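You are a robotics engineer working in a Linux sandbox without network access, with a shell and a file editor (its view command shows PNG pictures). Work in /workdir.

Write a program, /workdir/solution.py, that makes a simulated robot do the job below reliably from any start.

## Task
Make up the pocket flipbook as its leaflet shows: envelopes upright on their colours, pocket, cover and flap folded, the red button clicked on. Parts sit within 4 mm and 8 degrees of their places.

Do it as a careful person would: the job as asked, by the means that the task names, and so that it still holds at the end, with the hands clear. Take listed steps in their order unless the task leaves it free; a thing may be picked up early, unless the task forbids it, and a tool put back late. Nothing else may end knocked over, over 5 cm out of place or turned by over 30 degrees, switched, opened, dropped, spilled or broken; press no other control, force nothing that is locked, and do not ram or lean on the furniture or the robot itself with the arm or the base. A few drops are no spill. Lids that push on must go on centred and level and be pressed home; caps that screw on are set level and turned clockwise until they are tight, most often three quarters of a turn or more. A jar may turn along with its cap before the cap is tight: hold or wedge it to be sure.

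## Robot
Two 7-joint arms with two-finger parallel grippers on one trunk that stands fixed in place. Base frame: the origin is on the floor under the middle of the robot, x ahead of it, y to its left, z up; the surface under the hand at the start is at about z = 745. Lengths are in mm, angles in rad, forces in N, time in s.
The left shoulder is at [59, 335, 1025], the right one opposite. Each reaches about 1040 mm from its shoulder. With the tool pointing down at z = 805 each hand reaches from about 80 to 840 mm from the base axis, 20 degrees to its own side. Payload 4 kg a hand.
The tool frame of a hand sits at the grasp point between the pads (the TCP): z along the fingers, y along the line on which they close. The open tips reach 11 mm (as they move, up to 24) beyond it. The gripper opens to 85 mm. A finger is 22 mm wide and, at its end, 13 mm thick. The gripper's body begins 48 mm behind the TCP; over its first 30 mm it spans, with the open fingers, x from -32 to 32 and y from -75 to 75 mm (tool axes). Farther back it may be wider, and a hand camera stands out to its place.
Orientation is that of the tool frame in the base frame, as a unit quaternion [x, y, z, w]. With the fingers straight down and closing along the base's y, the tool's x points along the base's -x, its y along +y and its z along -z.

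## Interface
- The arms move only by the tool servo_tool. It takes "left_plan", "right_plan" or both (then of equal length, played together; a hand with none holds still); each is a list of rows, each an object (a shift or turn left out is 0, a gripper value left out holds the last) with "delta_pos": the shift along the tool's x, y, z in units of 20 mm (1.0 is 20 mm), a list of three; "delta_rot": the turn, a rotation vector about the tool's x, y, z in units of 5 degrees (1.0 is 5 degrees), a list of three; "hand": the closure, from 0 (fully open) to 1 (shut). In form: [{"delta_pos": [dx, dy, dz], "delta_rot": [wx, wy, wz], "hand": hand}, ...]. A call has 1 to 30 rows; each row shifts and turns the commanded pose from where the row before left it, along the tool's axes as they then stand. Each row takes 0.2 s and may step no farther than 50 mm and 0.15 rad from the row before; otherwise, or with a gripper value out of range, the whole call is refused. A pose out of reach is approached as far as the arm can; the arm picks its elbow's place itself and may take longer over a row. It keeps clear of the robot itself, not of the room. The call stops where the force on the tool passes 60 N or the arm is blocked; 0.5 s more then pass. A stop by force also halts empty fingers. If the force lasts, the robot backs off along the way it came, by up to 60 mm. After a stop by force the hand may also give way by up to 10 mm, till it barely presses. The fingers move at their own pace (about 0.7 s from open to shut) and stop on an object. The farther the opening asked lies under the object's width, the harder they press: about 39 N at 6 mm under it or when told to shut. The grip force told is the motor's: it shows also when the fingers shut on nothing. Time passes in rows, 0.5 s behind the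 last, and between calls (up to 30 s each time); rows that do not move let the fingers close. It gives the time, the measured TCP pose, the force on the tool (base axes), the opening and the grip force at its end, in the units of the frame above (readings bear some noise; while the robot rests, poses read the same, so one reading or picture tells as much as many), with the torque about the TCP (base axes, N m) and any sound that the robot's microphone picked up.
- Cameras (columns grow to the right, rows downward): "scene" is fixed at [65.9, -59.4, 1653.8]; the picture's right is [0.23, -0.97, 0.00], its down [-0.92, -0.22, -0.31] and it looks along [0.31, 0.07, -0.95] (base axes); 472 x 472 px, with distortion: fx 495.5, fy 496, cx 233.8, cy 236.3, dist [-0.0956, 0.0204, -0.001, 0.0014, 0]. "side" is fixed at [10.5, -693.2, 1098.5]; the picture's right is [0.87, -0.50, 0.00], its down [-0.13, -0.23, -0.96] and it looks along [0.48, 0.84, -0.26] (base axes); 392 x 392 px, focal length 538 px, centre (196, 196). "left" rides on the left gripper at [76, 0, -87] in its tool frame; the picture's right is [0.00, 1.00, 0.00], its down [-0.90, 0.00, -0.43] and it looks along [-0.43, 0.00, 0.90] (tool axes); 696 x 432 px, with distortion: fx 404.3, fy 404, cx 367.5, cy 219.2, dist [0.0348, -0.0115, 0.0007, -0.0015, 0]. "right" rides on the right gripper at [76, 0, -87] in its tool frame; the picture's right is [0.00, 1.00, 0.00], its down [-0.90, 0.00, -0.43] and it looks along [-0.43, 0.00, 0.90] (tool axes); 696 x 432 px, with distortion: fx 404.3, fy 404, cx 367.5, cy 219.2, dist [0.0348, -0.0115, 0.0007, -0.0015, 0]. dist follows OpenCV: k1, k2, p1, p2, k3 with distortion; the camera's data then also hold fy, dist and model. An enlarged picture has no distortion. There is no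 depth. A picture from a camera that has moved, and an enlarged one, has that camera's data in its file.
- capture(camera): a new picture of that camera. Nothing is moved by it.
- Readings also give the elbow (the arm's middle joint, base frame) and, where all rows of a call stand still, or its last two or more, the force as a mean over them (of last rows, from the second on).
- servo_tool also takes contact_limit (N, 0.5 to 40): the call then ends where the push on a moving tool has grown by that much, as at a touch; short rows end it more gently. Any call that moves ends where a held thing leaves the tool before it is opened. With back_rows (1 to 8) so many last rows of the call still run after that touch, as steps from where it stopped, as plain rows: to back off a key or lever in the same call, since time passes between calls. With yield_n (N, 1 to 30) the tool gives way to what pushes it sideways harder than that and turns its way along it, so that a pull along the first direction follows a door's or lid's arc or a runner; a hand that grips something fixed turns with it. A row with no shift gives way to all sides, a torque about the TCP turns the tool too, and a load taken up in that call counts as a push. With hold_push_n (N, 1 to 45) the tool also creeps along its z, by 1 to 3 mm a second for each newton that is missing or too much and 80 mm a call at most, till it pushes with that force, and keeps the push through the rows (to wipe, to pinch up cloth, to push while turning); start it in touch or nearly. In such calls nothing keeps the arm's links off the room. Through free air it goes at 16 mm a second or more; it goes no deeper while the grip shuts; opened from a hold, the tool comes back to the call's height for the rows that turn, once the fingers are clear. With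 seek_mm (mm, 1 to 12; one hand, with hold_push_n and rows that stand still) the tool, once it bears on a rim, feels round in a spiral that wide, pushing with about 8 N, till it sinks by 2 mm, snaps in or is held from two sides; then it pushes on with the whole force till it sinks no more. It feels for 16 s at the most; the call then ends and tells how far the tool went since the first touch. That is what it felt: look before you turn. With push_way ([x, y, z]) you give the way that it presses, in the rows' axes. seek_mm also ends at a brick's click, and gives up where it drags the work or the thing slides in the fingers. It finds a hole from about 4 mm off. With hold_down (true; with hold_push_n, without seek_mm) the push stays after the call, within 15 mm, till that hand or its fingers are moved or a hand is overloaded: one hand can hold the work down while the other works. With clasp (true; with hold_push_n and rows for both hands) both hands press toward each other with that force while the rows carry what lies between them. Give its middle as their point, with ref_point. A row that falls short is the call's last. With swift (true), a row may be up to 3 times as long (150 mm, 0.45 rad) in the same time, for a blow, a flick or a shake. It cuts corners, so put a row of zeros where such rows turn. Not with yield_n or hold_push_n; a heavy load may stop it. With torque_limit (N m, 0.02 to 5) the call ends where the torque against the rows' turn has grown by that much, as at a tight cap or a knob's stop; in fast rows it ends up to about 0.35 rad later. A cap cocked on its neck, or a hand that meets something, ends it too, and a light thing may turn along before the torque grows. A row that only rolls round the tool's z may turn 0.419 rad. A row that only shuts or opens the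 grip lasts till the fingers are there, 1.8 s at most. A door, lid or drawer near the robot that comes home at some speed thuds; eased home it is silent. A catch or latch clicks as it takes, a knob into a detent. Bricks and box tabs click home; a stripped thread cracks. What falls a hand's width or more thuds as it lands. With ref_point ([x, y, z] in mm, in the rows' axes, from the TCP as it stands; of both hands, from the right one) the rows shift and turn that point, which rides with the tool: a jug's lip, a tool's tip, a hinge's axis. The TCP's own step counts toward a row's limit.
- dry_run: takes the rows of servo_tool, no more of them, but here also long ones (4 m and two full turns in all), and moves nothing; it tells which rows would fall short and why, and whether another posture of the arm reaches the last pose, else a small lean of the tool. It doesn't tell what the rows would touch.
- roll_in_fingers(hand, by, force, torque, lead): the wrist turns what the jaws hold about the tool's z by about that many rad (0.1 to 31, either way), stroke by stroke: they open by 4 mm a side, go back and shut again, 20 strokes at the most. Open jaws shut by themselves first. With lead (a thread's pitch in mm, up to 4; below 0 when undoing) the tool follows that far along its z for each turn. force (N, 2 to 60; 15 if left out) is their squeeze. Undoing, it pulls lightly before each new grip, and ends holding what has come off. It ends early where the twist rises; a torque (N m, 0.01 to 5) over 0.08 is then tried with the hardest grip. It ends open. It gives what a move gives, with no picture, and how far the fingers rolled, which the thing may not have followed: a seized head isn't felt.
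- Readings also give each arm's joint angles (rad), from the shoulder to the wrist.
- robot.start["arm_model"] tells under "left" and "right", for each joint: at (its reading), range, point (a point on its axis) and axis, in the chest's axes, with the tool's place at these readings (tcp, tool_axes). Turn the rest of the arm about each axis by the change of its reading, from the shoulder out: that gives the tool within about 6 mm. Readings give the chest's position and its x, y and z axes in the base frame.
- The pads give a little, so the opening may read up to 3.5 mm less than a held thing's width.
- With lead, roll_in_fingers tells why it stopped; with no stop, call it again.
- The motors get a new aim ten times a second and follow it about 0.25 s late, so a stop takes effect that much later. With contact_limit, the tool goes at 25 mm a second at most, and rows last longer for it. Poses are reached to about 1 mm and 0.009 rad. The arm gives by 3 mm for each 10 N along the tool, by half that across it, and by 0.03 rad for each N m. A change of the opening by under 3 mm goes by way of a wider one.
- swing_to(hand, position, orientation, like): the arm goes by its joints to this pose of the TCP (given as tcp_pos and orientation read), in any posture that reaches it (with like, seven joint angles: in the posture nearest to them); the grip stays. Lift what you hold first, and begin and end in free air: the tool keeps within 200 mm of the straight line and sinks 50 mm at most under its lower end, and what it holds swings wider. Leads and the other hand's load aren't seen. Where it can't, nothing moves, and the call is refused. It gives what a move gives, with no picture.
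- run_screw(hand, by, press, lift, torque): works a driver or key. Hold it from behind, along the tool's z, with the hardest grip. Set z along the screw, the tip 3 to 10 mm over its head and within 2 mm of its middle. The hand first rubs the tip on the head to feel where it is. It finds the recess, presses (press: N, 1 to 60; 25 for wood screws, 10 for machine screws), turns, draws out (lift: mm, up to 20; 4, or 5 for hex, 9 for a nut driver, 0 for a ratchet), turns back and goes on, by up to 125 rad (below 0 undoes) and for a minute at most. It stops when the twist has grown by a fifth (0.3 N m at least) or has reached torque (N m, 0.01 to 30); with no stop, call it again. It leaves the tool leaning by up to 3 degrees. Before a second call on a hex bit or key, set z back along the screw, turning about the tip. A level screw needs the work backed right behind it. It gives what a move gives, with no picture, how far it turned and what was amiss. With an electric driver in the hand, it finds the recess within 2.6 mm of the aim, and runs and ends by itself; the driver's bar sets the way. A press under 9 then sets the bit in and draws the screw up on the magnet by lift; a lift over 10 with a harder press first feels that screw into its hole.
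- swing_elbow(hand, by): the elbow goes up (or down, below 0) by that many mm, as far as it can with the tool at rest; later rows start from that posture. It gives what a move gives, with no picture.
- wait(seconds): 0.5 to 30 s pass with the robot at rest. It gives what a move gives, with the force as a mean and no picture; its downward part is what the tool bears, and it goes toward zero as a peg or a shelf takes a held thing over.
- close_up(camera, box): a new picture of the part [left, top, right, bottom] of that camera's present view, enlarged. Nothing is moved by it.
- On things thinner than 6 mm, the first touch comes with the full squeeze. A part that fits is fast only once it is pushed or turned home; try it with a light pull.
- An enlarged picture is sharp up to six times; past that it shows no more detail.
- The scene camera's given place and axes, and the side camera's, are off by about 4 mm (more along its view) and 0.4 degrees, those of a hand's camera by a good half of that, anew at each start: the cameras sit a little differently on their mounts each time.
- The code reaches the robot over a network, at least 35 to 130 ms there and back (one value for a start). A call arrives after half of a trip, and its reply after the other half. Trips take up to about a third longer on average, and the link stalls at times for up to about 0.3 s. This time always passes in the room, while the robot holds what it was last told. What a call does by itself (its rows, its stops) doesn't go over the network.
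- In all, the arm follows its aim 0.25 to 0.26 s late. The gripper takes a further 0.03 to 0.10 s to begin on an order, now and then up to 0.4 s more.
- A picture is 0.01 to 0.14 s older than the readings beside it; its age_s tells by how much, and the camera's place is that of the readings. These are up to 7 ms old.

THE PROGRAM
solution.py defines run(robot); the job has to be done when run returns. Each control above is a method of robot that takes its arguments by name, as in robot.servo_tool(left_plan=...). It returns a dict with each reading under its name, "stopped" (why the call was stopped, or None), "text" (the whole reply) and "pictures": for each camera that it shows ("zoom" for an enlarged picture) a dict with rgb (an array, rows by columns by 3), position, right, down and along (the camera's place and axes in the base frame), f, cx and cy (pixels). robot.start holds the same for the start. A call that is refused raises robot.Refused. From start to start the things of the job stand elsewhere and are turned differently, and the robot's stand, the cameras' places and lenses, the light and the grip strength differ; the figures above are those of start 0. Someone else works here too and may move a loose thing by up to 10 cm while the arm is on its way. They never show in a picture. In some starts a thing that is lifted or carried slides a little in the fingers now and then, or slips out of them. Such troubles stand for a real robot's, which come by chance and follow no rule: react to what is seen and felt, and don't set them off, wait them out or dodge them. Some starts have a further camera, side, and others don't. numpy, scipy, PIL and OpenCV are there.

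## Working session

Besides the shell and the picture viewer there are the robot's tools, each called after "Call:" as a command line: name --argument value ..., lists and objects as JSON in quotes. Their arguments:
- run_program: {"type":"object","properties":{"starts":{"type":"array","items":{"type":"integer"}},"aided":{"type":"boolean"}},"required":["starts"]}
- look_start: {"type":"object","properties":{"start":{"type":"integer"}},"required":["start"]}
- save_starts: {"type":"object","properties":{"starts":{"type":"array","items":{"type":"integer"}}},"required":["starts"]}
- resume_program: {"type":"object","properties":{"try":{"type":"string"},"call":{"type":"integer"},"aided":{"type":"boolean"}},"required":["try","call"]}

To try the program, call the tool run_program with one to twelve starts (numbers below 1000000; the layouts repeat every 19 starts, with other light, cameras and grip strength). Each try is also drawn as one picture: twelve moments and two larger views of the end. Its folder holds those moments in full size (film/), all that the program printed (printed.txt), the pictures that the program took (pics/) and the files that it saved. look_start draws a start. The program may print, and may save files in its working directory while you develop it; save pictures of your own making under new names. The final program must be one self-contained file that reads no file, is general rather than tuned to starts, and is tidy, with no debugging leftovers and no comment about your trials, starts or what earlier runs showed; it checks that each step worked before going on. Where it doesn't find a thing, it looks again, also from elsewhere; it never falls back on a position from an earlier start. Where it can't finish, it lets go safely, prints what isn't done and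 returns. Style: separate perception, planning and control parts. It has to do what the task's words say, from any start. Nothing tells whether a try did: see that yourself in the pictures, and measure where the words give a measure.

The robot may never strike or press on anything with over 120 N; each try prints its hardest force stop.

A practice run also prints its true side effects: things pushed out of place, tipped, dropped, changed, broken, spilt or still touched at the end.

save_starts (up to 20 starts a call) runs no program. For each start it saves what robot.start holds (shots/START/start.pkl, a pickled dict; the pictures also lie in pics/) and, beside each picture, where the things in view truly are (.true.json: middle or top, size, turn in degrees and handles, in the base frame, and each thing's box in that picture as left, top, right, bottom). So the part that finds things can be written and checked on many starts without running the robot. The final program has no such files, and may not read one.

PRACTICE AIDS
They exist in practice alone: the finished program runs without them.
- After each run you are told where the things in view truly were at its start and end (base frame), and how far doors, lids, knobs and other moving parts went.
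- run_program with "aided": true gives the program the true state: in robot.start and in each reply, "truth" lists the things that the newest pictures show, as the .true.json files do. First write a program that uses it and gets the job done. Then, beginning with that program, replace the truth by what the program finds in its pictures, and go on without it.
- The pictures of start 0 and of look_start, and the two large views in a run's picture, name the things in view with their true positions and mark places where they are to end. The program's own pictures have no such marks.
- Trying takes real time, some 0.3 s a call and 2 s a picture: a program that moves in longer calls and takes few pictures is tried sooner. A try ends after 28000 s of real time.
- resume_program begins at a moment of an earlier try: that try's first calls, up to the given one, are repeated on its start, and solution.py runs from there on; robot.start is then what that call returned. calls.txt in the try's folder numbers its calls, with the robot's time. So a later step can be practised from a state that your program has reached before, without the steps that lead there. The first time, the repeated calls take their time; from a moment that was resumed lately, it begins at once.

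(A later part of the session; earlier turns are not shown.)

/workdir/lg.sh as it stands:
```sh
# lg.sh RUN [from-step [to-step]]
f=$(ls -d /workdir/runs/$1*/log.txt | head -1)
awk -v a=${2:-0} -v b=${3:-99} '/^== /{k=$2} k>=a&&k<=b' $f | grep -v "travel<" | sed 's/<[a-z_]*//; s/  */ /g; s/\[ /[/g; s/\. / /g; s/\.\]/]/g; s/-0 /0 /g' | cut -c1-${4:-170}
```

Call:
run_program --starts '[22,40,46,47,49,52,55,56,42,51]' --aided true

```text
start 22: the program ran to its end; ended at 437 s after 177 calls; force stops 0; side effects: none; picture: runs/055_start22/film.png
truly, at the start (base frame, mm): scored flipbook middle [452.0, -33.0, 755.0], turned -86.0 degrees; hook-backed envelope middle [480.0, 137.0, 759.0], turned -80.0 degrees; hook-backed envelope middle [407.0, -232.0, 759.0], turned -90.0 degrees; hook-backed envelope middle [493.0, -233.0, 759.0], turned -90.0 degrees; hook-backed envelope middle [395.0, 122.0, 759.0], turned -80.0 degrees; closure button middle [461.0, -135.0, 751.0], turned -157.0 degrees; scored flipbook cover middle [446.0, 60.0, 751.0], turned to 6.9 degrees (shut 90.0, open 0.0); envelope rest middle [438.0, 130.0, 751.0], turned 10.0 degrees; snowy roof middle [472.0, 248.0, 775.0], turned -90.0 degrees; window wall middle [569.0, 280.0, 780.0], turned -90.0 degrees; tall fir half middle [631.0, 260.0, 797.0], turned -90.0 degrees; pocket flipbook leaflet middle [668.0, -84.0, 878.0], turned -90.0 degrees; scored flipbook spine middle [449.0, 14.0, 746.0], turned to -0.0 degrees (shut 90.0, open 0.0); envelope rest middle [450.0, -233.0, 751.0], turned 0.0 degrees; scored flipbook closure flap middle [458.0, -103.0, 752.0], turned to 22.0 degrees (shut 90.0, open 0.0); gable wall middle [631.0, 344.0, 806.0], turned -90.0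 degrees
truly, at the end (base frame, mm): scored flipbook middle [470.0, -56.0, 755.0], turned -86.0 degrees; hook-backed envelope middle [495.0, 39.0, 748.0], turned -86.0 degrees; hook-backed envelope middle [432.0, 34.0, 748.0], turned -86.0 degrees; hook-backed envelope middle [501.0, -53.0, 748.0], turned -86.0 degrees; hook-backed envelope middle [440.0, -59.0, 748.0], turned -86.0 degrees; closure button middle [465.0, -144.0, 751.0], turned -160.0 degrees; village base middle [400.0, 480.0, 754.0], turned -90.0 degrees; battery tea light middle [370.0, 255.0, 763.0], turned -90.0 degrees; door wall middle [569.0, 448.0, 796.0], turned -90.0 degrees; snowy roof middle [472.0, 248.0, 775.0], turned -90.0 degrees; short fir half middle [569.0, 364.0, 785.0], turned -90.0 degrees; window wall middle [569.0, 532.0, 790.0], turned -90.0 degrees; envelope rest middle [450.0, -233.0, 751.0], turned 0.0 degrees; window wall middle [569.0, 280.0, 780.0], turned -90.0 degrees; window wall middle [631.0, 428.0, 790.0], turned -90.0 degrees; gable wall middle [631.0, 344.0, 806.0], turned -90.0 degrees
truly, parts that move: scored flipbook cover turns from 90 (shut) to 0 (open) degrees: 6.9 at the start, 3 to 6.9 on the way, 3.3 at the end; scored flipbook spine turns from 90 (shut) to 0 (open) degrees: -0 at the start, -3.1 to 0.5 on the way, -2.9 at the end; scored flipbook closure flap turns from 90 (shut) to 0 (open) degrees: 22 at the start, 22 to 24.8 on the way, 24.3 at the end; scored flipbook wing turns from 90 (shut) to 0 (open) degrees: -0 at the start, -0 to 2.4 on the way, 1.3 at the end; scored flipbook pocket turns from 90 (shut) to 0 (open) degrees: 20 at the start, 20 to 20 on the way, 20 at the end; scored flipbook gusset turns from 90 (shut) to 0 (open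) degrees: -0 at the start, -0 to 0.9 on the way, 0.9 at the end
FAILED the pocket the button was not found

start 40: the program ran to its end; ended at 666 s after 315 calls; force stops 0; side effects: none; picture: runs/055_start40/film.png
truly, at the start (base frame, mm): scored flipbook middle [360.0, -34.0, 755.0], turned -102.0 degrees; hook-backed envelope middle [371.0, 179.0, 759.0], turned -90.0 degrees; hook-backed envelope middle [322.0, -186.0, 759.0], turned -90.0 degrees; hook-backed envelope middle [408.0, -186.0, 759.0], turned -90.0 degrees; hook-backed envelope middle [285.0, 180.0, 759.0], turned -90.0 degrees; closure button middle [268.0, -116.0, 751.0], turned 43.0 degrees; envelope rest middle [365.0, -186.0, 751.0], turned 0.0 degrees; pocket flipbook leaflet middle [570.0, -16.0, 878.0], turned -95.0 degrees; scored flipbook closure flap middle [345.0, -102.0, 752.0], turned to 22.0 degrees (shut 90.0, open 0.0); scored flipbook wing middle [350.0, -81.0, 746.0], turned to -0.0 degrees (shut 90.0, open 0.0); scored flipbook cover middle [379.0, 58.0, 751.0], turned to 6.9 degrees (shut 90.0, open 0.0); snowy roof middle [372.0, 298.0, 775.0], turned -90.0 degrees; envelope rest middle [328.0, 179.0, 751.0], turned 0.0 degrees; tall fir half middle [531.0, 310.0, 797.0], turned -90.0 degrees; window wall middle [469.0, 330.0, 780.0], turned -90.0 degrees; scored flipbook spine middle [370.0, 13.0, 746.0], turned to -0.0 degrees (shut 90.0, open 0.0)
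truly, at the end (base frame, mm): scored flipbook middle [368.0, -40.0, 755.0], turned -96.0 degrees; hook-backed envelope middle [398.0, -45.0, 750.0], turned 83.0 degrees; hook-backed envelope middle [335.0, -38.0, 753.0], turned 84.0 degrees; hook-backed envelope middle [401.0, -42.0, 748.0], turned -97.0 degrees; hook-backed envelope middle [337.0, -37.0, 748.0], turned -96.0 degrees; closure button middle [366.0, -59.0, 764.0], turned -21.0 degrees; short fir half middle [469.0, 414.0, 785.0], turned -90.0 degrees; door wall middle [469.0, 498.0, 796.0], turned -90.0 degrees; snowy roof middle [372.0, 298.0, 775.0], turned -90.0 degrees; village base middle [300.0, 530.0, 754.0], turned -90.0 degrees; window wall middle [469.0, 330.0, 780.0], turned -90.0 degrees; battery tea light middle [270.0, 305.0, 763.0], turned -90.0 degrees; gable wall middle [531.0, 394.0, 806.0], turned -90.0 degrees; window wall middle [469.0, 582.0, 790.0], turned -90.0 degrees; window wall middle [531.0, 478.0, 790.0], turned -90.0 degrees; tall fir half middle [531.0, 310.0, 797.0], turned -90.0 degrees
truly, parts that move: scored flipbook closure flap turns from 90 (shut) to 0 (open) degrees: 22 at the start, -0.4 to 86 on the way, 84.2 at the end; scored flipbook wing turns from 90 (shut) to 0 (open) degrees: -0 at the start, -2 to 95.4 on the way, 94.8 at the end; scored flipbook cover turns from 90 (shut) to 0 (open) degrees: 6.9 at the start, 2.8 to 80.7 on the way, 80.1 at the end; scored flipbook spine turns from 90 (shut) to 0 (open) degrees: -0 at the start, -3.2 to 110.3 on the way, 99.5 at the end; scored flipbook gusset turns from 90 (shut) to 0 (open) degrees: -0 at the start, -0 to 49 on the way, 47.6 at the end; scored flipbook pocket turns from 90 (shut) to 0 (open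) degrees: 20 at the start, 19.8 to 152 on the way, 129.4 at the end
ALL DONE 315 665.4

start 46: the program ran to its end; ended at 669 s after 317 calls; force stops 0; side effects: none; picture: runs/055_start46/film.png
truly, at the start (base frame, mm): scored flipbook middle [342.0, -61.0, 755.0], turned -105.0 degrees; hook-backed envelope middle [364.0, 118.0, 759.0], turned -103.0 degrees; hook-backed envelope middle [304.0, -246.0, 759.0], turned -89.0 degrees; hook-backed envelope middle [390.0, -245.0, 759.0], turned -89.0 degrees; hook-backed envelope middle [280.0, 137.0, 759.0], turned -103.0 degrees; closure button middle [303.0, -178.0, 751.0], turned -86.0 degrees; pocket flipbook leaflet middle [636.0, -38.0, 878.0], turned -86.0 degrees; envelope rest middle [347.0, -246.0, 751.0], turned 1.0 degrees; tall fir half middle [531.0, 260.0, 797.0], turned -90.0 degrees; window wall middle [469.0, 280.0, 780.0], turned -90.0 degrees; scored flipbook cover middle [366.0, 29.0, 751.0], turned to 6.9 degrees (shut 90.0, open 0.0); scored flipbook closure flap middle [325.0, -129.0, 752.0], turned to 22.0 degrees (shut 90.0, open 0.0); scored flipbook wing middle [330.0, -108.0, 746.0], turned to -0.0 degrees (shut 90.0, open 0.0); gable wall middle [531.0, 344.0, 806.0], turned -90.0 degrees; scored flipbook spine middle [354.0, -15.0, 746.0], turned to -0.0 degrees (shut 90.0, open 0.0); snowy roof middle [372.0, 248.0, 775.0], turned -90.0 degrees
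truly, at the end (base frame, mm): scored flipbook middle [376.0, -60.0, 755.0], turned -97.0 degrees; hook-backed envelope middle [408.0, -63.0, 750.0], turned 82.0 degrees; hook-backed envelope middle [346.0, -56.0, 753.0], turned 83.0 degrees; hook-backed envelope middle [407.0, -63.0, 748.0], turned -97.0 degrees; hook-backed envelope middle [348.0, -56.0, 748.0], turned -97.0 degrees; closure button middle [374.0, -79.0, 764.0], turned -46.0 degrees; door wall middle [469.0, 448.0, 796.0], turned -90.0 degrees; village base middle [300.0, 480.0, 754.0], turned -90.0 degrees; short fir half middle [469.0, 364.0, 785.0], turned -90.0 degrees; window wall middle [469.0, 532.0, 790.0], turned -90.0 degrees; window wall middle [531.0, 428.0, 790.0], turned -90.0 degrees; gable wall middle [531.0, 344.0, 806.0], turned -90.0 degrees; snowy roof middle [372.0, 248.0, 775.0], turned -90.0 degrees; window wall middle [469.0, 280.0, 780.0], turned -90.0 degrees; gable wall middle [531.0, 512.0, 796.0], turned -90.0 degrees; card holder middle [500.0, 480.0, 752.0], turned -90.0 degrees
truly, parts that move: scored flipbook cover turns from 90 (shut) to 0 (open) degrees: 6.9 at the start, 2.9 to 82.1 on the way, 81.5 at the end; scored flipbook closure flap turns from 90 (shut) to 0 (open) degrees: 22 at the start, -0.5 to 86 on the way, 83 at the end; scored flipbook wing turns from 90 (shut) to 0 (open) degrees: -0 at the start, -1.8 to 96.7 on the way, 95.9 at the end; scored flipbook spine turns from 90 (shut) to 0 (open) degrees: -0 at the start, -3.2 to 108.4 on the way, 98.1 at the end; scored flipbook gusset turns from 90 (shut) to 0 (open) degrees: -0 at the start, -0 to 46.6 on the way, 44.5 at the end; scored flipbook pocket turns from 90 (shut) to 0 (open) degrees: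 20 at the start, 20 to 156.1 on the way, 132.3 at the end
ALL DONE 317 668.9

start 47: the program ran to its end; ended at 549 s after 282 calls; force stops 0; side effects: none; picture: runs/055_start47/film.png
truly, at the start (base frame, mm): scored flipbook middle [387.0, 105.0, 755.0], turned -99.0 degrees; hook-backed envelope middle [419.0, 290.0, 759.0], turned -99.0 degrees; hook-backed envelope middle [325.0, -104.0, 759.0], turned -74.0 degrees; hook-backed envelope middle [408.0, -80.0, 759.0], turned -74.0 degrees; hook-backed envelope middle [334.0, 304.0, 759.0], turned -99.0 degrees; closure button middle [489.0, 64.0, 751.0], turned -100.0 degrees; window wall middle [519.0, 430.0, 780.0], turned -90.0 degrees; tall fir half middle [581.0, 410.0, 797.0], turned -90.0 degrees; gable wall middle [581.0, 494.0, 806.0], turned -90.0 degrees; snowy roof middle [422.0, 398.0, 775.0], turned -90.0 degrees; short fir half middle [519.0, 514.0, 785.0], turned -90.0 degrees; scored flipbook closure flap middle [376.0, 35.0, 752.0], turned to 22.0 degrees (shut 90.0, open 0.0); envelope rest middle [366.0, -92.0, 751.0], turned 16.0 degrees; scored flipbook wing middle [379.0, 57.0, 746.0], turned to -0.0 degrees (shut 90.0, open 0.0); window wall middle [581.0, 578.0, 790.0], turned -90.0 degrees; envelope rest middle [376.0, 297.0, 751.0], turned -9.0 degrees
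truly, at the end (base frame, mm): scored flipbook middle [382.0, 94.0, 755.0], turned -99.0 degrees; hook-backed envelope middle [412.0, 90.0, 750.0], turned 81.0 degrees; hook-backed envelope middle [352.0, 100.0, 753.0], turned 81.0 degrees; hook-backed envelope middle [413.0, 89.0, 748.0], turned -99.0 degrees; hook-backed envelope middle [352.0, 100.0, 748.0], turned -99.0 degrees; closure button middle [379.0, 76.0, 764.0], turned -124.0 degrees; snowy roof middle [422.0, 398.0, 775.0], turned -90.0 degrees; battery tea light middle [320.0, 405.0, 763.0], turned -90.0 degrees; window wall middle [519.0, 430.0, 780.0], turned -90.0 degrees; envelope rest middle [376.0, 297.0, 751.0], turned -9.0 degrees; short fir half middle [519.0, 514.0, 785.0], turned -90.0 degrees; village base middle [350.0, 630.0, 754.0], turned -90.0 degrees; gable wall middle [581.0, 494.0, 806.0], turned -90.0 degrees; door wall middle [519.0, 598.0, 796.0], turned -90.0 degrees; tall fir half middle [581.0, 410.0, 797.0], turned -90.0 degrees; window wall middle [581.0, 578.0, 790.0], turned -90.0 degrees
truly, parts that move: scored flipbook closure flap turns from 90 (shut) to 0 (open) degrees: 22 at the start, -0.3 to 86 on the way, 84.3 at the end; scored flipbook wing turns from 90 (shut) to 0 (open) degrees: -0 at the start, -2.1 to 95.6 on the way, 94.7 at the end; scored flipbook cover turns from 90 (shut) to 0 (open) degrees: 6.9 at the start, 2.9 to 80.9 on the way, 80.3 at the end; scored flipbook spine turns from 90 (shut) to 0 (open) degrees: -0 at the start, -3.2 to 109.3 on the way, 99.4 at the end; scored flipbook gusset turns from 90 (shut) to 0 (open) degrees: -0 at the start, -0 to 47.1 on the way, 45.3 at the end; scored flipbook pocket turns from 90 (shut) to 0 (open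) degrees: 20 at the start, 20 to 155.5 on the way, 131.5 at the end
ALL DONE 282 548.7

start 49: the program ran to its end; ended at 663 s after 307 calls; force stops 0; side effects: none; picture: runs/055_start49/film.png
truly, at the start (base frame, mm): scored flipbook middle [373.0, -65.0, 755.0], turned -92.0 degrees; hook-backed envelope middle [446.0, 160.0, 759.0], turned -91.0 degrees; hook-backed envelope middle [263.0, -203.0, 759.0], turned -93.0 degrees; hook-backed envelope middle [349.0, -208.0, 759.0], turned -93.0 degrees; hook-backed envelope middle [360.0, 162.0, 759.0], turned -91.0 degrees; closure button middle [480.0, 88.0, 751.0], turned -111.0 degrees; scored flipbook closure flap middle [370.0, -135.0, 752.0], turned to 22.0 degrees (shut 90.0, open 0.0); scored flipbook wing middle [371.0, -113.0, 746.0], turned to -0.0 degrees (shut 90.0, open 0.0); envelope rest middle [403.0, 161.0, 751.0], turned -1.0 degrees; envelope rest middle [306.0, -206.0, 751.0], turned -3.0 degrees; scored flipbook cover middle [375.0, 29.0, 751.0], turned to 6.9 degrees (shut 90.0, open 0.0); pocket flipbook leaflet middle [658.0, 9.0, 878.0], turned -76.0 degrees; snowy roof middle [372.0, 298.0, 775.0], turned -90.0 degrees; tall fir half middle [531.0, 310.0, 797.0], turned -90.0 degrees; window wall middle [469.0, 330.0, 780.0], turned -90.0 degrees; scored flipbook spine middle [374.0, -17.0, 746.0], turned to -0.0 degrees (shut 90.0, open 0.0)
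truly, at the end (base frame, mm): scored flipbook middle [374.0, -49.0, 755.0], turned -92.0 degrees; hook-backed envelope middle [405.0, -50.0, 750.0], turned 87.0 degrees; hook-backed envelope middle [343.0, -47.0, 753.0], turned 87.0 degrees; hook-backed envelope middle [407.0, -50.0, 748.0], turned -92.0 degrees; hook-backed envelope middle [345.0, -49.0, 748.0], turned -92.0 degrees; closure button middle [373.0, -68.0, 764.0], turned -68.0 degrees; short fir half middle [469.0, 414.0, 785.0], turned -90.0 degrees; door wall middle [469.0, 498.0, 796.0], turned -90.0 degrees; snowy roof middle [372.0, 298.0, 775.0], turned -90.0 degrees; village base middle [300.0, 530.0, 754.0], turned -90.0 degrees; window wall middle [469.0, 330.0, 780.0], turned -90.0 degrees; battery tea light middle [270.0, 305.0, 763.0], turned -90.0 degrees; gable wall middle [531.0, 394.0, 806.0], turned -90.0 degrees; window wall middle [469.0, 582.0, 790.0], turned -90.0 degrees; window wall middle [531.0, 478.0, 790.0], turned -90.0 degrees; tall fir half middle [531.0, 310.0, 797.0], turned -90.0 degrees
truly, parts that move: scored flipbook closure flap turns from 90 (shut) to 0 (open) degrees: 22 at the start, -0.4 to 86 on the way, 84.4 at the end; scored flipbook wing turns from 90 (shut) to 0 (open) degrees: -0 at the start, -1.8 to 95.3 on the way, 94.5 at the end; scored flipbook cover turns from 90 (shut) to 0 (open) degrees: 6.9 at the start, 2.6 to 80.6 on the way, 80.1 at the end; scored flipbook spine turns from 90 (shut) to 0 (open) degrees: -0 at the start, -3.2 to 106.3 on the way, 99.5 at the end; scored flipbook gusset turns from 90 (shut) to 0 (open) degrees: -0 at the start, -0 to 46.1 on the way, 43.7 at the end; scored flipbook pocket turns from 90 (shut) to 0 (open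) degrees: 20 at the start, 20 to 156.5 on the way, 133 at the end
ALL DONE 307 662.4

start 52: the program ran to its end; ended at 598 s after 290 calls; force stops 0; side effects: none; picture: runs/055_start52/film.png
truly, at the start (base frame, mm): scored flipbook middle [382.0, -55.0, 755.0], turned -86.0 degrees; hook-backed envelope middle [420.0, 162.0, 759.0], turned -96.0 degrees; hook-backed envelope middle [269.0, -161.0, 759.0], turned -114.0 degrees; hook-backed envelope middle [347.0, -196.0, 759.0], turned -114.0 degrees; hook-backed envelope middle [335.0, 170.0, 759.0], turned -96.0 degrees; closure button middle [237.0, 56.0, 751.0], turned -135.0 degrees; envelope rest middle [378.0, 166.0, 751.0], turned -6.0 degrees; snowy roof middle [372.0, 298.0, 775.0], turned -90.0 degrees; window wall middle [469.0, 330.0, 780.0], turned -90.0 degrees; tall fir half middle [531.0, 310.0, 797.0], turned -90.0 degrees; scored flipbook closure flap middle [387.0, -125.0, 752.0], turned to 22.0 degrees (shut 90.0, open 0.0); envelope rest middle [308.0, -179.0, 751.0], turned -24.0 degrees; scored flipbook wing middle [385.0, -104.0, 746.0], turned to -0.0 degrees (shut 90.0, open 0.0); scored flipbook cover middle [376.0, 38.0, 751.0], turned to 6.9 degrees (shut 90.0, open 0.0); gable wall middle [531.0, 394.0, 806.0], turned -90.0 degrees; scored flipbook pocket middle [304.0, -72.0, 751.0], turned to 20.0 degrees (shut 90.0, open 0.0)
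truly, at the end (base frame, mm): scored flipbook middle [383.0, -54.0, 755.0], turned -88.0 degrees; hook-backed envelope middle [414.0, -52.0, 750.0], turned 92.0 degrees; hook-backed envelope middle [353.0, -55.0, 753.0], turned 92.0 degrees; hook-backed envelope middle [414.0, -53.0, 748.0], turned -88.0 degrees; hook-backed envelope middle [354.0, -55.0, 748.0], turned -88.0 degrees; closure button middle [384.0, -73.0, 764.0], turned 138.0 degrees; door wall middle [469.0, 498.0, 796.0], turned -90.0 degrees; short fir half middle [469.0, 414.0, 785.0], turned -90.0 degrees; snowy roof middle [372.0, 298.0, 775.0], turned -90.0 degrees; village base middle [300.0, 530.0, 754.0], turned -90.0 degrees; window wall middle [469.0, 330.0, 780.0], turned -90.0 degrees; battery tea light middle [270.0, 305.0, 763.0], turned -90.0 degrees; gable wall middle [531.0, 394.0, 806.0], turned -90.0 degrees; window wall middle [469.0, 582.0, 790.0], turned -90.0 degrees; window wall middle [531.0, 478.0, 790.0], turned -90.0 degrees; tall fir half middle [531.0, 310.0, 797.0], turned -90.0 degrees
truly, parts that move: scored flipbook closure flap turns from 90 (shut) to 0 (open) degrees: 22 at the start, -0.4 to 86.4 on the way, 82.9 at the end; scored flipbook wing turns from 90 (shut) to 0 (open) degrees: -0 at the start, -1.9 to 97.1 on the way, 96 at the end; scored flipbook cover turns from 90 (shut) to 0 (open) degrees: 6.9 at the start, 2.9 to 82.6 on the way, 82.3 at the end; scored flipbook pocket turns from 90 (shut) to 0 (open) degrees: 20 at the start, 20 to 155.4 on the way, 131.8 at the end; scored flipbook spine turns from 90 (shut) to 0 (open) degrees: -0 at the start, -3.2 to 99.9 on the way, 97.4 at the end; scored flipbook gusset turns from 90 (shut) to 0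 (open) degrees: -0 at the start, -0 to 46.9 on the way, 45 at the end
ALL DONE 290 598.1

start 55: the program ran to its end; ended at 459 s after 232 calls; force stops 0; side effects: none; picture: runs/055_start55/film.png
truly, at the start (base frame, mm): scored flipbook middle [437.0, -16.0, 755.0], turned -104.0 degrees; hook-backed envelope middle [440.0, 177.0, 759.0], turned -70.0 degrees; hook-backed envelope middle [452.0, -202.0, 759.0], turned -75.0 degrees; hook-backed envelope middle [535.0, -180.0, 759.0], turned -75.0 degrees; hook-backed envelope middle [360.0, 147.0, 759.0], turned -70.0 degrees; closure button middle [317.0, -11.0, 751.0], turned 150.0 degrees; snowy roof middle [472.0, 298.0, 775.0], turned -90.0 degrees; window wall middle [569.0, 330.0, 780.0], turned -90.0 degrees; tall fir half middle [631.0, 310.0, 797.0], turned -90.0 degrees; envelope rest middle [400.0, 162.0, 751.0], turned 20.0 degrees; scored flipbook cover middle [459.0, 75.0, 751.0], turned to 6.9 degrees (shut 90.0, open 0.0); envelope rest middle [493.0, -191.0, 751.0], turned 15.0 degrees; scored flipbook closure flap middle [420.0, -84.0, 752.0], turned to 22.0 degrees (shut 90.0, open 0.0); scored flipbook wing middle [425.0, -63.0, 746.0], turned to -0.0 degrees (shut 90.0, open 0.0); pocket flipbook leaflet middle [710.0, 7.0, 878.0], turned -88.0 degrees; gable wall middle [631.0, 394.0, 806.0], turned -90.0 degrees
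truly, at the end (base frame, mm): scored flipbook middle [438.0, -18.0, 755.0], turned -104.0 degrees; hook-backed envelope middle [468.0, -29.0, 750.0], turned 76.0 degrees; hook-backed envelope middle [413.0, 2.0, 785.0], turned 76.0 degrees; hook-backed envelope middle [468.0, -25.0, 748.0], turned -104.0 degrees; hook-backed envelope middle [409.0, -10.0, 748.0], turned -104.0 degrees; closure button middle [540.0, 46.0, 751.0], turned 151.0 degrees; village base middle [400.0, 530.0, 754.0], turned -90.0 degrees; battery tea light middle [370.0, 305.0, 763.0], turned -90.0 degrees; snowy roof middle [472.0, 298.0, 775.0], turned -90.0 degrees; short fir half middle [569.0, 414.0, 785.0], turned -90.0 degrees; door wall middle [569.0, 498.0, 796.0], turned -90.0 degrees; window wall middle [569.0, 330.0, 780.0], turned -90.0 degrees; window wall middle [569.0, 582.0, 790.0], turned -90.0 degrees; gable wall middle [631.0, 394.0, 806.0], turned -90.0 degrees; window wall middle [631.0, 478.0, 790.0], turned -90.0 degrees; envelope rest middle [400.0, 162.0, 751.0], turned 20.0 degrees
truly, parts that move: scored flipbook cover turns from 90 (shut) to 0 (open) degrees: 6.9 at the start, 2.8 to 73.2 on the way, 28.9 at the end; scored flipbook closure flap turns from 90 (shut) to 0 (open) degrees: 22 at the start, -0.4 to 22 on the way, 6.2 at the end; scored flipbook wing turns from 90 (shut) to 0 (open) degrees: -0 at the start, -2 to 0.6 on the way, -0.7 at the end; scored flipbook pocket turns from 90 (shut) to 0 (open) degrees: 20 at the start, 20 to 155.1 on the way, 84.5 at the end; scored flipbook spine turns from 90 (shut) to 0 (open) degrees: -0 at the start, -3.2 to 152.6 on the way, 101.7 at the end; scored flipbook gusset turns from 90 (shut) to 0 (open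) degrees: -0 at the start, -0 to 42.1 on the way, 22.4 at the end
FAILED the cover the cover's hole did not go on the stud

start 56: the program ran to its end; ended at 541 s after 297 calls; force stops 0; side effects: none; picture: runs/055_start56/film.png
truly, at the start (base frame, mm): scored flipbook middle [354.0, -19.0, 755.0], turned -94.0 degrees; hook-backed envelope middle [424.0, 174.0, 759.0], turned -109.0 degrees; hook-backed envelope middle [359.0, -179.0, 759.0], turned -101.0 degrees; hook-backed envelope middle [444.0, -196.0, 759.0], turned -101.0 degrees; hook-backed envelope middle [342.0, 201.0, 759.0], turned -109.0 degrees; closure button middle [248.0, -142.0, 751.0], turned -127.0 degrees; envelope rest middle [402.0, -188.0, 751.0], turned -11.0 degrees; pocket flipbook leaflet middle [639.0, -14.0, 878.0], turned -90.0 degrees; scored flipbook closure flap middle [349.0, -89.0, 752.0], turned to 22.0 degrees (shut 90.0, open 0.0); scored flipbook wing middle [351.0, -67.0, 746.0], turned to -0.0 degrees (shut 90.0, open 0.0); envelope rest middle [383.0, 188.0, 751.0], turned -19.0 degrees; scored flipbook cover middle [359.0, 74.0, 751.0], turned to 6.9 degrees (shut 90.0, open 0.0); snowy roof middle [372.0, 298.0, 775.0], turned -90.0 degrees; tall fir half middle [531.0, 310.0, 797.0], turned -90.0 degrees; window wall middle [469.0, 330.0, 780.0], turned -90.0 degrees; scored flipbook spine middle [357.0, 29.0, 746.0], turned to -0.0 degrees (shut 90.0, open 0.0)
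truly, at the end (base frame, mm): scored flipbook middle [361.0, -24.0, 755.0], turned -95.0 degrees; hook-backed envelope middle [391.0, -27.0, 750.0], turned 85.0 degrees; hook-backed envelope middle [329.0, -21.0, 753.0], turned 85.0 degrees; hook-backed envelope middle [393.0, -25.0, 748.0], turned -95.0 degrees; hook-backed envelope middle [332.0, -22.0, 748.0], turned -96.0 degrees; closure button middle [359.0, -43.0, 764.0], turned -131.0 degrees; door wall middle [469.0, 498.0, 796.0], turned -90.0 degrees; short fir half middle [469.0, 414.0, 785.0], turned -90.0 degrees; snowy roof middle [372.0, 298.0, 775.0], turned -90.0 degrees; village base middle [300.0, 530.0, 754.0], turned -90.0 degrees; window wall middle [469.0, 330.0, 780.0], turned -90.0 degrees; battery tea light middle [270.0, 305.0, 763.0], turned -90.0 degrees; gable wall middle [531.0, 394.0, 806.0], turned -90.0 degrees; window wall middle [469.0, 582.0, 790.0], turned -90.0 degrees; window wall middle [531.0, 478.0, 790.0], turned -90.0 degrees; tall fir half middle [531.0, 310.0, 797.0], turned -90.0 degrees
truly, parts that move: scored flipbook closure flap turns from 90 (shut) to 0 (open) degrees: 22 at the start, -0.3 to 87.1 on the way, 84 at the end; scored flipbook wing turns from 90 (shut) to 0 (open) degrees: -0 at the start, -1.9 to 95.5 on the way, 95 at the end; scored flipbook cover turns from 90 (shut) to 0 (open) degrees: 6.9 at the start, 2.9 to 81.1 on the way, 80.5 at the end; scored flipbook spine turns from 90 (shut) to 0 (open) degrees: -0 at the start, -3.2 to 103.2 on the way, 99.2 at the end; scored flipbook gusset turns from 90 (shut) to 0 (open) degrees: -0 at the start, -0 to 45.6 on the way, 43.4 at the end; scored flipbook pocket turns from 90 (shut) to 0 (open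) degrees: 20 at the start, 19.1 to 156.4 on the way, 133.2 at the end
ALL DONE 297 540.6

start 42: the program ran to its end; ended at 564 s after 283 calls; force stops 0; side effects: none; picture: runs/055_start42/film.png
truly, at the start (base frame, mm): scored flipbook middle [521.0, -45.0, 755.0], turned -111.0 degrees; hook-backed envelope middle [748.0, 43.0, 759.0], turned -132.0 degrees; hook-backed envelope middle [397.0, -134.0, 759.0], turned -134.0 degrees; hook-backed envelope middle [459.0, -194.0, 759.0], turned -134.0 degrees; hook-backed envelope middle [684.0, 101.0, 759.0], turned -132.0 degrees; closure button middle [407.0, -9.0, 751.0], turned 132.0 degrees; envelope rest middle [428.0, -164.0, 751.0], turned -44.0 degrees; scored flipbook cover middle [554.0, 42.0, 751.0], turned to 6.9 degrees (shut 90.0, open 0.0); scored flipbook closure flap middle [496.0, -111.0, 752.0], turned to 22.0 degrees (shut 90.0, open 0.0); battery tea light middle [689.0, 237.0, 763.0], turned -135.0 degrees; scored flipbook spine middle [538.0, -1.0, 746.0], turned to -0.0 degrees (shut 90.0, open 0.0); scored flipbook wing middle [504.0, -91.0, 746.0], turned to -0.0 degrees (shut 90.0, open 0.0); pocket flipbook leaflet middle [744.0, -286.0, 878.0], turned -134.0 degrees; scored flipbook gusset middle [462.0, -23.0, 746.0], turned to -0.0 degrees (shut 90.0, open 0.0); snowy roof middle [757.0, 160.0, 775.0], turned -135.0 degrees; scored flipbook pocket middle [443.0, -28.0, 751.0], turned to 20.0 degrees (shut 90.0, open 0.0)
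truly, at the end (base frame, mm): scored flipbook middle [518.0, -47.0, 755.0], turned -112.0 degrees; hook-backed envelope middle [547.0, -57.0, 750.0], turned 68.0 degrees; hook-backed envelope middle [491.0, -35.0, 753.0], turned 68.0 degrees; hook-backed envelope middle [548.0, -58.0, 748.0], turned -112.0 degrees; hook-backed envelope middle [489.0, -36.0, 748.0], turned -112.0 degrees; closure button middle [511.0, -65.0, 764.0], turned 80.0 degrees; envelope rest middle [428.0, -164.0, 751.0], turned -44.0 degrees
truly, parts that move: scored flipbook cover turns from 90 (shut) to 0 (open) degrees: 6.9 at the start, 2.9 to 89.4 on the way, 85.6 at the end; scored flipbook closure flap turns from 90 (shut) to 0 (open) degrees: 22 at the start, -0.3 to 82.9 on the way, 81 at the end; scored flipbook spine turns from 90 (shut) to 0 (open) degrees: -0 at the start, -3.2 to 94.2 on the way, 94.2 at the end; scored flipbook wing turns from 90 (shut) to 0 (open) degrees: -0 at the start, -2.1 to 98.7 on the way, 97.8 at the end; scored flipbook gusset turns from 90 (shut) to 0 (open) degrees: -0 at the start, -0 to 48.7 on the way, 47.6 at the end; scored flipbook pocket turns from 90 (shut) to 0 (open) degrees: 20 at the start, 20 to 151.7 on the way, 129.5 at the end
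ALL DONE 283 564.1

start 51: the program ran to its end; ended at 701 s after 321 calls; force stops 0; side effects: none; picture: runs/055_start51/film.png
truly, at the start (base frame, mm): scored flipbook middle [381.0, -88.0, 755.0], turned -74.0 degrees; hook-backed envelope middle [397.0, 87.0, 759.0], turned -91.0 degrees; hook-backed envelope middle [323.0, -283.0, 759.0], turned -106.0 degrees; hook-backed envelope middle [405.0, -306.0, 759.0], turned -106.0 degrees; hook-backed envelope middle [311.0, 88.0, 759.0], turned -91.0 degrees; closure button middle [279.0, -41.0, 751.0], turned -109.0 degrees; envelope rest middle [364.0, -294.0, 751.0], turned -16.0 degrees; pocket flipbook leaflet middle [626.0, -107.0, 878.0], turned -87.0 degrees; tall fir half middle [531.0, 210.0, 797.0], turned -90.0 degrees; scored flipbook closure flap middle [401.0, -156.0, 752.0], turned to 22.0 degrees (shut 90.0, open 0.0); window wall middle [469.0, 230.0, 780.0], turned -90.0 degrees; scored flipbook wing middle [395.0, -135.0, 746.0], turned to -0.0 degrees (shut 90.0, open 0.0); gable wall middle [531.0, 294.0, 806.0], turned -90.0 degrees; snowy roof middle [372.0, 198.0, 775.0], turned -90.0 degrees; scored flipbook pocket middle [309.0, -121.0, 751.0], turned to 20.0 degrees (shut 90.0, open 0.0); envelope rest middle [354.0, 87.0, 751.0], turned -1.0 degrees
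truly, at the end (base frame, mm): scored flipbook middle [413.0, -96.0, 755.0], turned -94.0 degrees; hook-backed envelope middle [445.0, -101.0, 750.0], turned 85.0 degrees; hook-backed envelope middle [382.0, -93.0, 753.0], turned 86.0 degrees; hook-backed envelope middle [443.0, -98.0, 748.0], turned -95.0 degrees; hook-backed envelope middle [385.0, -93.0, 748.0], turned -94.0 degrees; closure button middle [411.0, -114.0, 764.0], turned 84.0 degrees; village base middle [300.0, 430.0, 754.0], turned -90.0 degrees; door wall middle [469.0, 398.0, 796.0], turned -90.0 degrees; window wall middle [469.0, 482.0, 790.0], turned -90.0 degrees; short fir half middle [469.0, 314.0, 785.0], turned -90.0 degrees; envelope rest middle [364.0, -294.0, 751.0], turned -16.0 degrees; gable wall middle [531.0, 462.0, 796.0], turned -90.0 degrees; window wall middle [531.0, 378.0, 790.0], turned -90.0 degrees; card holder middle [500.0, 430.0, 752.0], turned -90.0 degrees; gable wall middle [531.0, 294.0, 806.0], turned -90.0 degrees; tall fir half middle [531.0, 546.0, 796.0], turned -90.0 degrees
truly, parts that move: scored flipbook closure flap turns from 90 (shut) to 0 (open) degrees: 22 at the start, -0.4 to 85.9 on the way, 81.7 at the end; scored flipbook wing turns from 90 (shut) to 0 (open) degrees: -0 at the start, -1.8 to 98 on the way, 97.2 at the end; scored flipbook pocket turns from 90 (shut) to 0 (open) degrees: 20 at the start, 20 to 155.3 on the way, 133.3 at the end; scored flipbook spine turns from 90 (shut) to 0 (open) degrees: -0 at the start, -3.2 to 109.6 on the way, 96.8 at the end; scored flipbook cover turns from 90 (shut) to 0 (open) degrees: 6.9 at the start, 2.9 to 83.6 on the way, 82.9 at the end; scored flipbook gusset turns from 90 (shut) to 0 (open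) degrees: -0 at the start, -0 to 45.6 on the way, 43.3 at the end
ALL DONE 321 700.7
```

```bash
cd /workdir; sh lg.sh 055_start22 1 1; sh lg.sh 055_start22 6 | head -12; sh lg.sh 055_start55 6; grep -c "TAKE FAILED\|refused\|False$" runs/055*/log.txt
```

```text
== 1 making room @call 29 t=109
 book_place [24 15] 0 -105 0.0
 button_place [78.6 -13.8] [-145 85]
 34 book True (452.3,-33.1,-86.0,h0) 5.6 err [-0.2 -0.3] -0.0
 35 slide_book l touch True [-3.2 0.3 1.5] F [0 0 1] w85.3/0
 36 slide_book l press [20.7 15.8 1.1] F [-1 -1 5] w85.7/1
 41 book True (465.8,-53.7,-85.3,h0) 7.7 err [-1.7 0.4] 0.3
 button_place [78.6 -13.8] [-145 85]
 46 book True (465.4,-52.4,-85.5,h0) 5.5 err [-0.3 0.7] 0.5
 47 slide_book l touch True [-3.9 0 1.7] F [0 0 0] w85.2/0
 48 slide_book l press [1.3 4.5 1.3] F [-1 -2 5] w85.2/1
 53 book True (469.9,-57.9,-85.7,h0) 7.2 err [-0.9 0.1] -0.3
 button_place [78.6 -13.8] [-145 85]
== 6 the pocket @call 154 t=374
 157 see button False (461.3,-136.6,0.0,h0) err [3.7 -7.4] -160.0
 164 see button False (611.5,316.6,0.0,h0) err [-146.5 -460.6] -160.0
 167 see button False (611.5,316.6,0.0,h0) err [-146.5 -460.6] -160.0
FAILED the pocket the button was not found
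 # failed [-1.3 0.6] -0.2 0
== 6 the pocket @call 156 t=288
 160 see button True (539.4,46.5,0.0,h0) err [0.6 -0.5] 151.0
 162 book True (436.7,-14.8,-103.9,h0) 1.0 err [1.1 0.5] -0.1
 button_place [-85.7 84.6] None
 snowflake [0 1.6 0 ]
 offset 1.6
 167 hold l touch True [-2.7 35.5 4.5] F [-1 0 1] w0.0/27
 168 hold l press [-2.7 35.3 2.1] F [-3 -4 20] w0.0/27
 174 sweep_pocket r touch True [31.9 -107.1 2.6] F [0 0 1] w0.0/29
 175 sweep_pocket r press [32 -97.1 18.1] F [-1 -1 0] w0.0/29
 176 sweep_pocket r follow False [28.2 -41 12.8] F [1 0 1] w0.0/29
 177 hold r touch True [28 -41.7 9.7] F [0 1 1] w0.0/29
 178 hold r press [27.5 -39.8 4.8] F [5 3 20] w0.0/26
 183 book True (436.9,-15.8,-104.0,h0) 4.9 err [1.2 0.4] 0.0
 shows_pocket_folded True
 # done6 g41 p138 s0 c4 w0 f22 [1.2 0.4] 0.0 0
== 7 the cover @call 185 t=343
 189 crease l touch True [-110.4 29.2 5.6] F [0 0 0] w64.1/0
 190 crease l press [-101.2 30.4 5.4] F [-3 -1 2] w65.1/2
 191 crease l press [-35.5 30.5 77.8] F [1 0 0] w64.0/0
 193 pinch_cover l follow False [-120 29.1 20.1] F [0 0 1] w50.0/0
 194 pinch_cover l follow False [-51.6 29.7 56 ] F [0 -1 0] w50.0/0
 195 pinch_cover l grip [-52.2 29.2 52.5] F [-2 -1 -1] w3.9/36
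 196 fold_cover l follow False [-37.1 29.3 58.2] F [-1 -1 1] w3.9/36
 199 hold r touch True [49.7 -40.1 2.9] F [0 0 2] w0.0/29
 200 hold r press [49.7 -40.1 1.4] F [2 0 14] w0.0/29
 201 fold_cover l grip [-37.1 29.8 59.6] F [1 0 -0] w40.1/0
 203 fold_cover l follow False [-58.8 35.5 60.8] F [0 0 0] w0.0/28
 204 fold_cover l follow False [-5.2 36.4 21.8] F [-1 0 -0] w0.0/29
 206 fold_cover r follow False [71.1 19.4 15 ] F [0 0 -0] w0.0/30
 207 hold r touch True [70.8 20 2.8] F [0 1 1] w0.0/29
 208 hold r press [70.6 19.6 1.7] F [4 0 15] w0.0/26
 209 land l follow True [-3.8 36.7 16.4] F [0 0 2] w0.0/29
 210 seat l press [-3.1 36.7 15.1] F [-1 -1 8] w0.0/29
 211 seat l press [-3.2 36.7 14.9] F [2 0 9] w0.0/29
 212 seat l press [-3.1 36.6 14.8] F [0 0 8] w0.0/29
 213 seat l press [-4.8 36.8 14.8] F [2 0 7] w0.0/29
 214 seat l press [-2.2 36.6 14 ] F [-1 0 7] w0.0/29
 215 seat l press [-5.8 36.5 12.4] F [2 0 7] w0.0/29
 216 seat l press [-4.2 37 12.4] F [-8 -1 8] w0.0/29
 218 land l follow True [-6.3 36.4 14.9] F [-1 1 0] w0.0/29
 219 seat l press [-6 36 13.7] F [0 -1 6] w0.0/29
 220 seat l press [-5.8 36.1 13.3] F [2 -1 8] w0.0/29
 221 seat l press [-5.7 36.2 13.3] F [0 -1 7] w0.0/29
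 222 seat l press [-8.8 36.5 12.3] F [2 0 8] w0.0/29
 223 seat l press [-7.9 36.7 11.6] F [-6 -3 7] w0.0/29
 224 seat l press [-8.1 36.8 11.6] F [-2 -1 8] w0.0/29
 225 seat l press [-4.6 38.2 12.5] F [-8 -2 8] w0.0/29
FAILED the cover the cover's hole did not go on the stud
 # failed g28 p126 s133 c31 w0 f0 [1.9 1.6] 0.0 0
runs/055_start22/log.txt:0
runs/055_start40/log.txt:0
runs/055_start42/log.txt:0
runs/055_start46/log.txt:0
runs/055_start47/log.txt:0
runs/055_start49/log.txt:0
runs/055_start51/log.txt:0
runs/055_start52/log.txt:0
runs/055_start55/log.txt:0
runs/055_start56/log.txt:0
```

```bash
cd /workdir && wc -l src/*.py
```

```text
  126 src/a_geom.py
  159 src/b_view.py
  255 src/b_w_fit.py
  144 src/c_kin.py
   36 src/d_hand.py
  343 src/d_plan.py
  186 src/e_ctl.py
  126 src/f_find.py
  408 src/f_job.py
   83 src/x_dev.py
 1866 total
```

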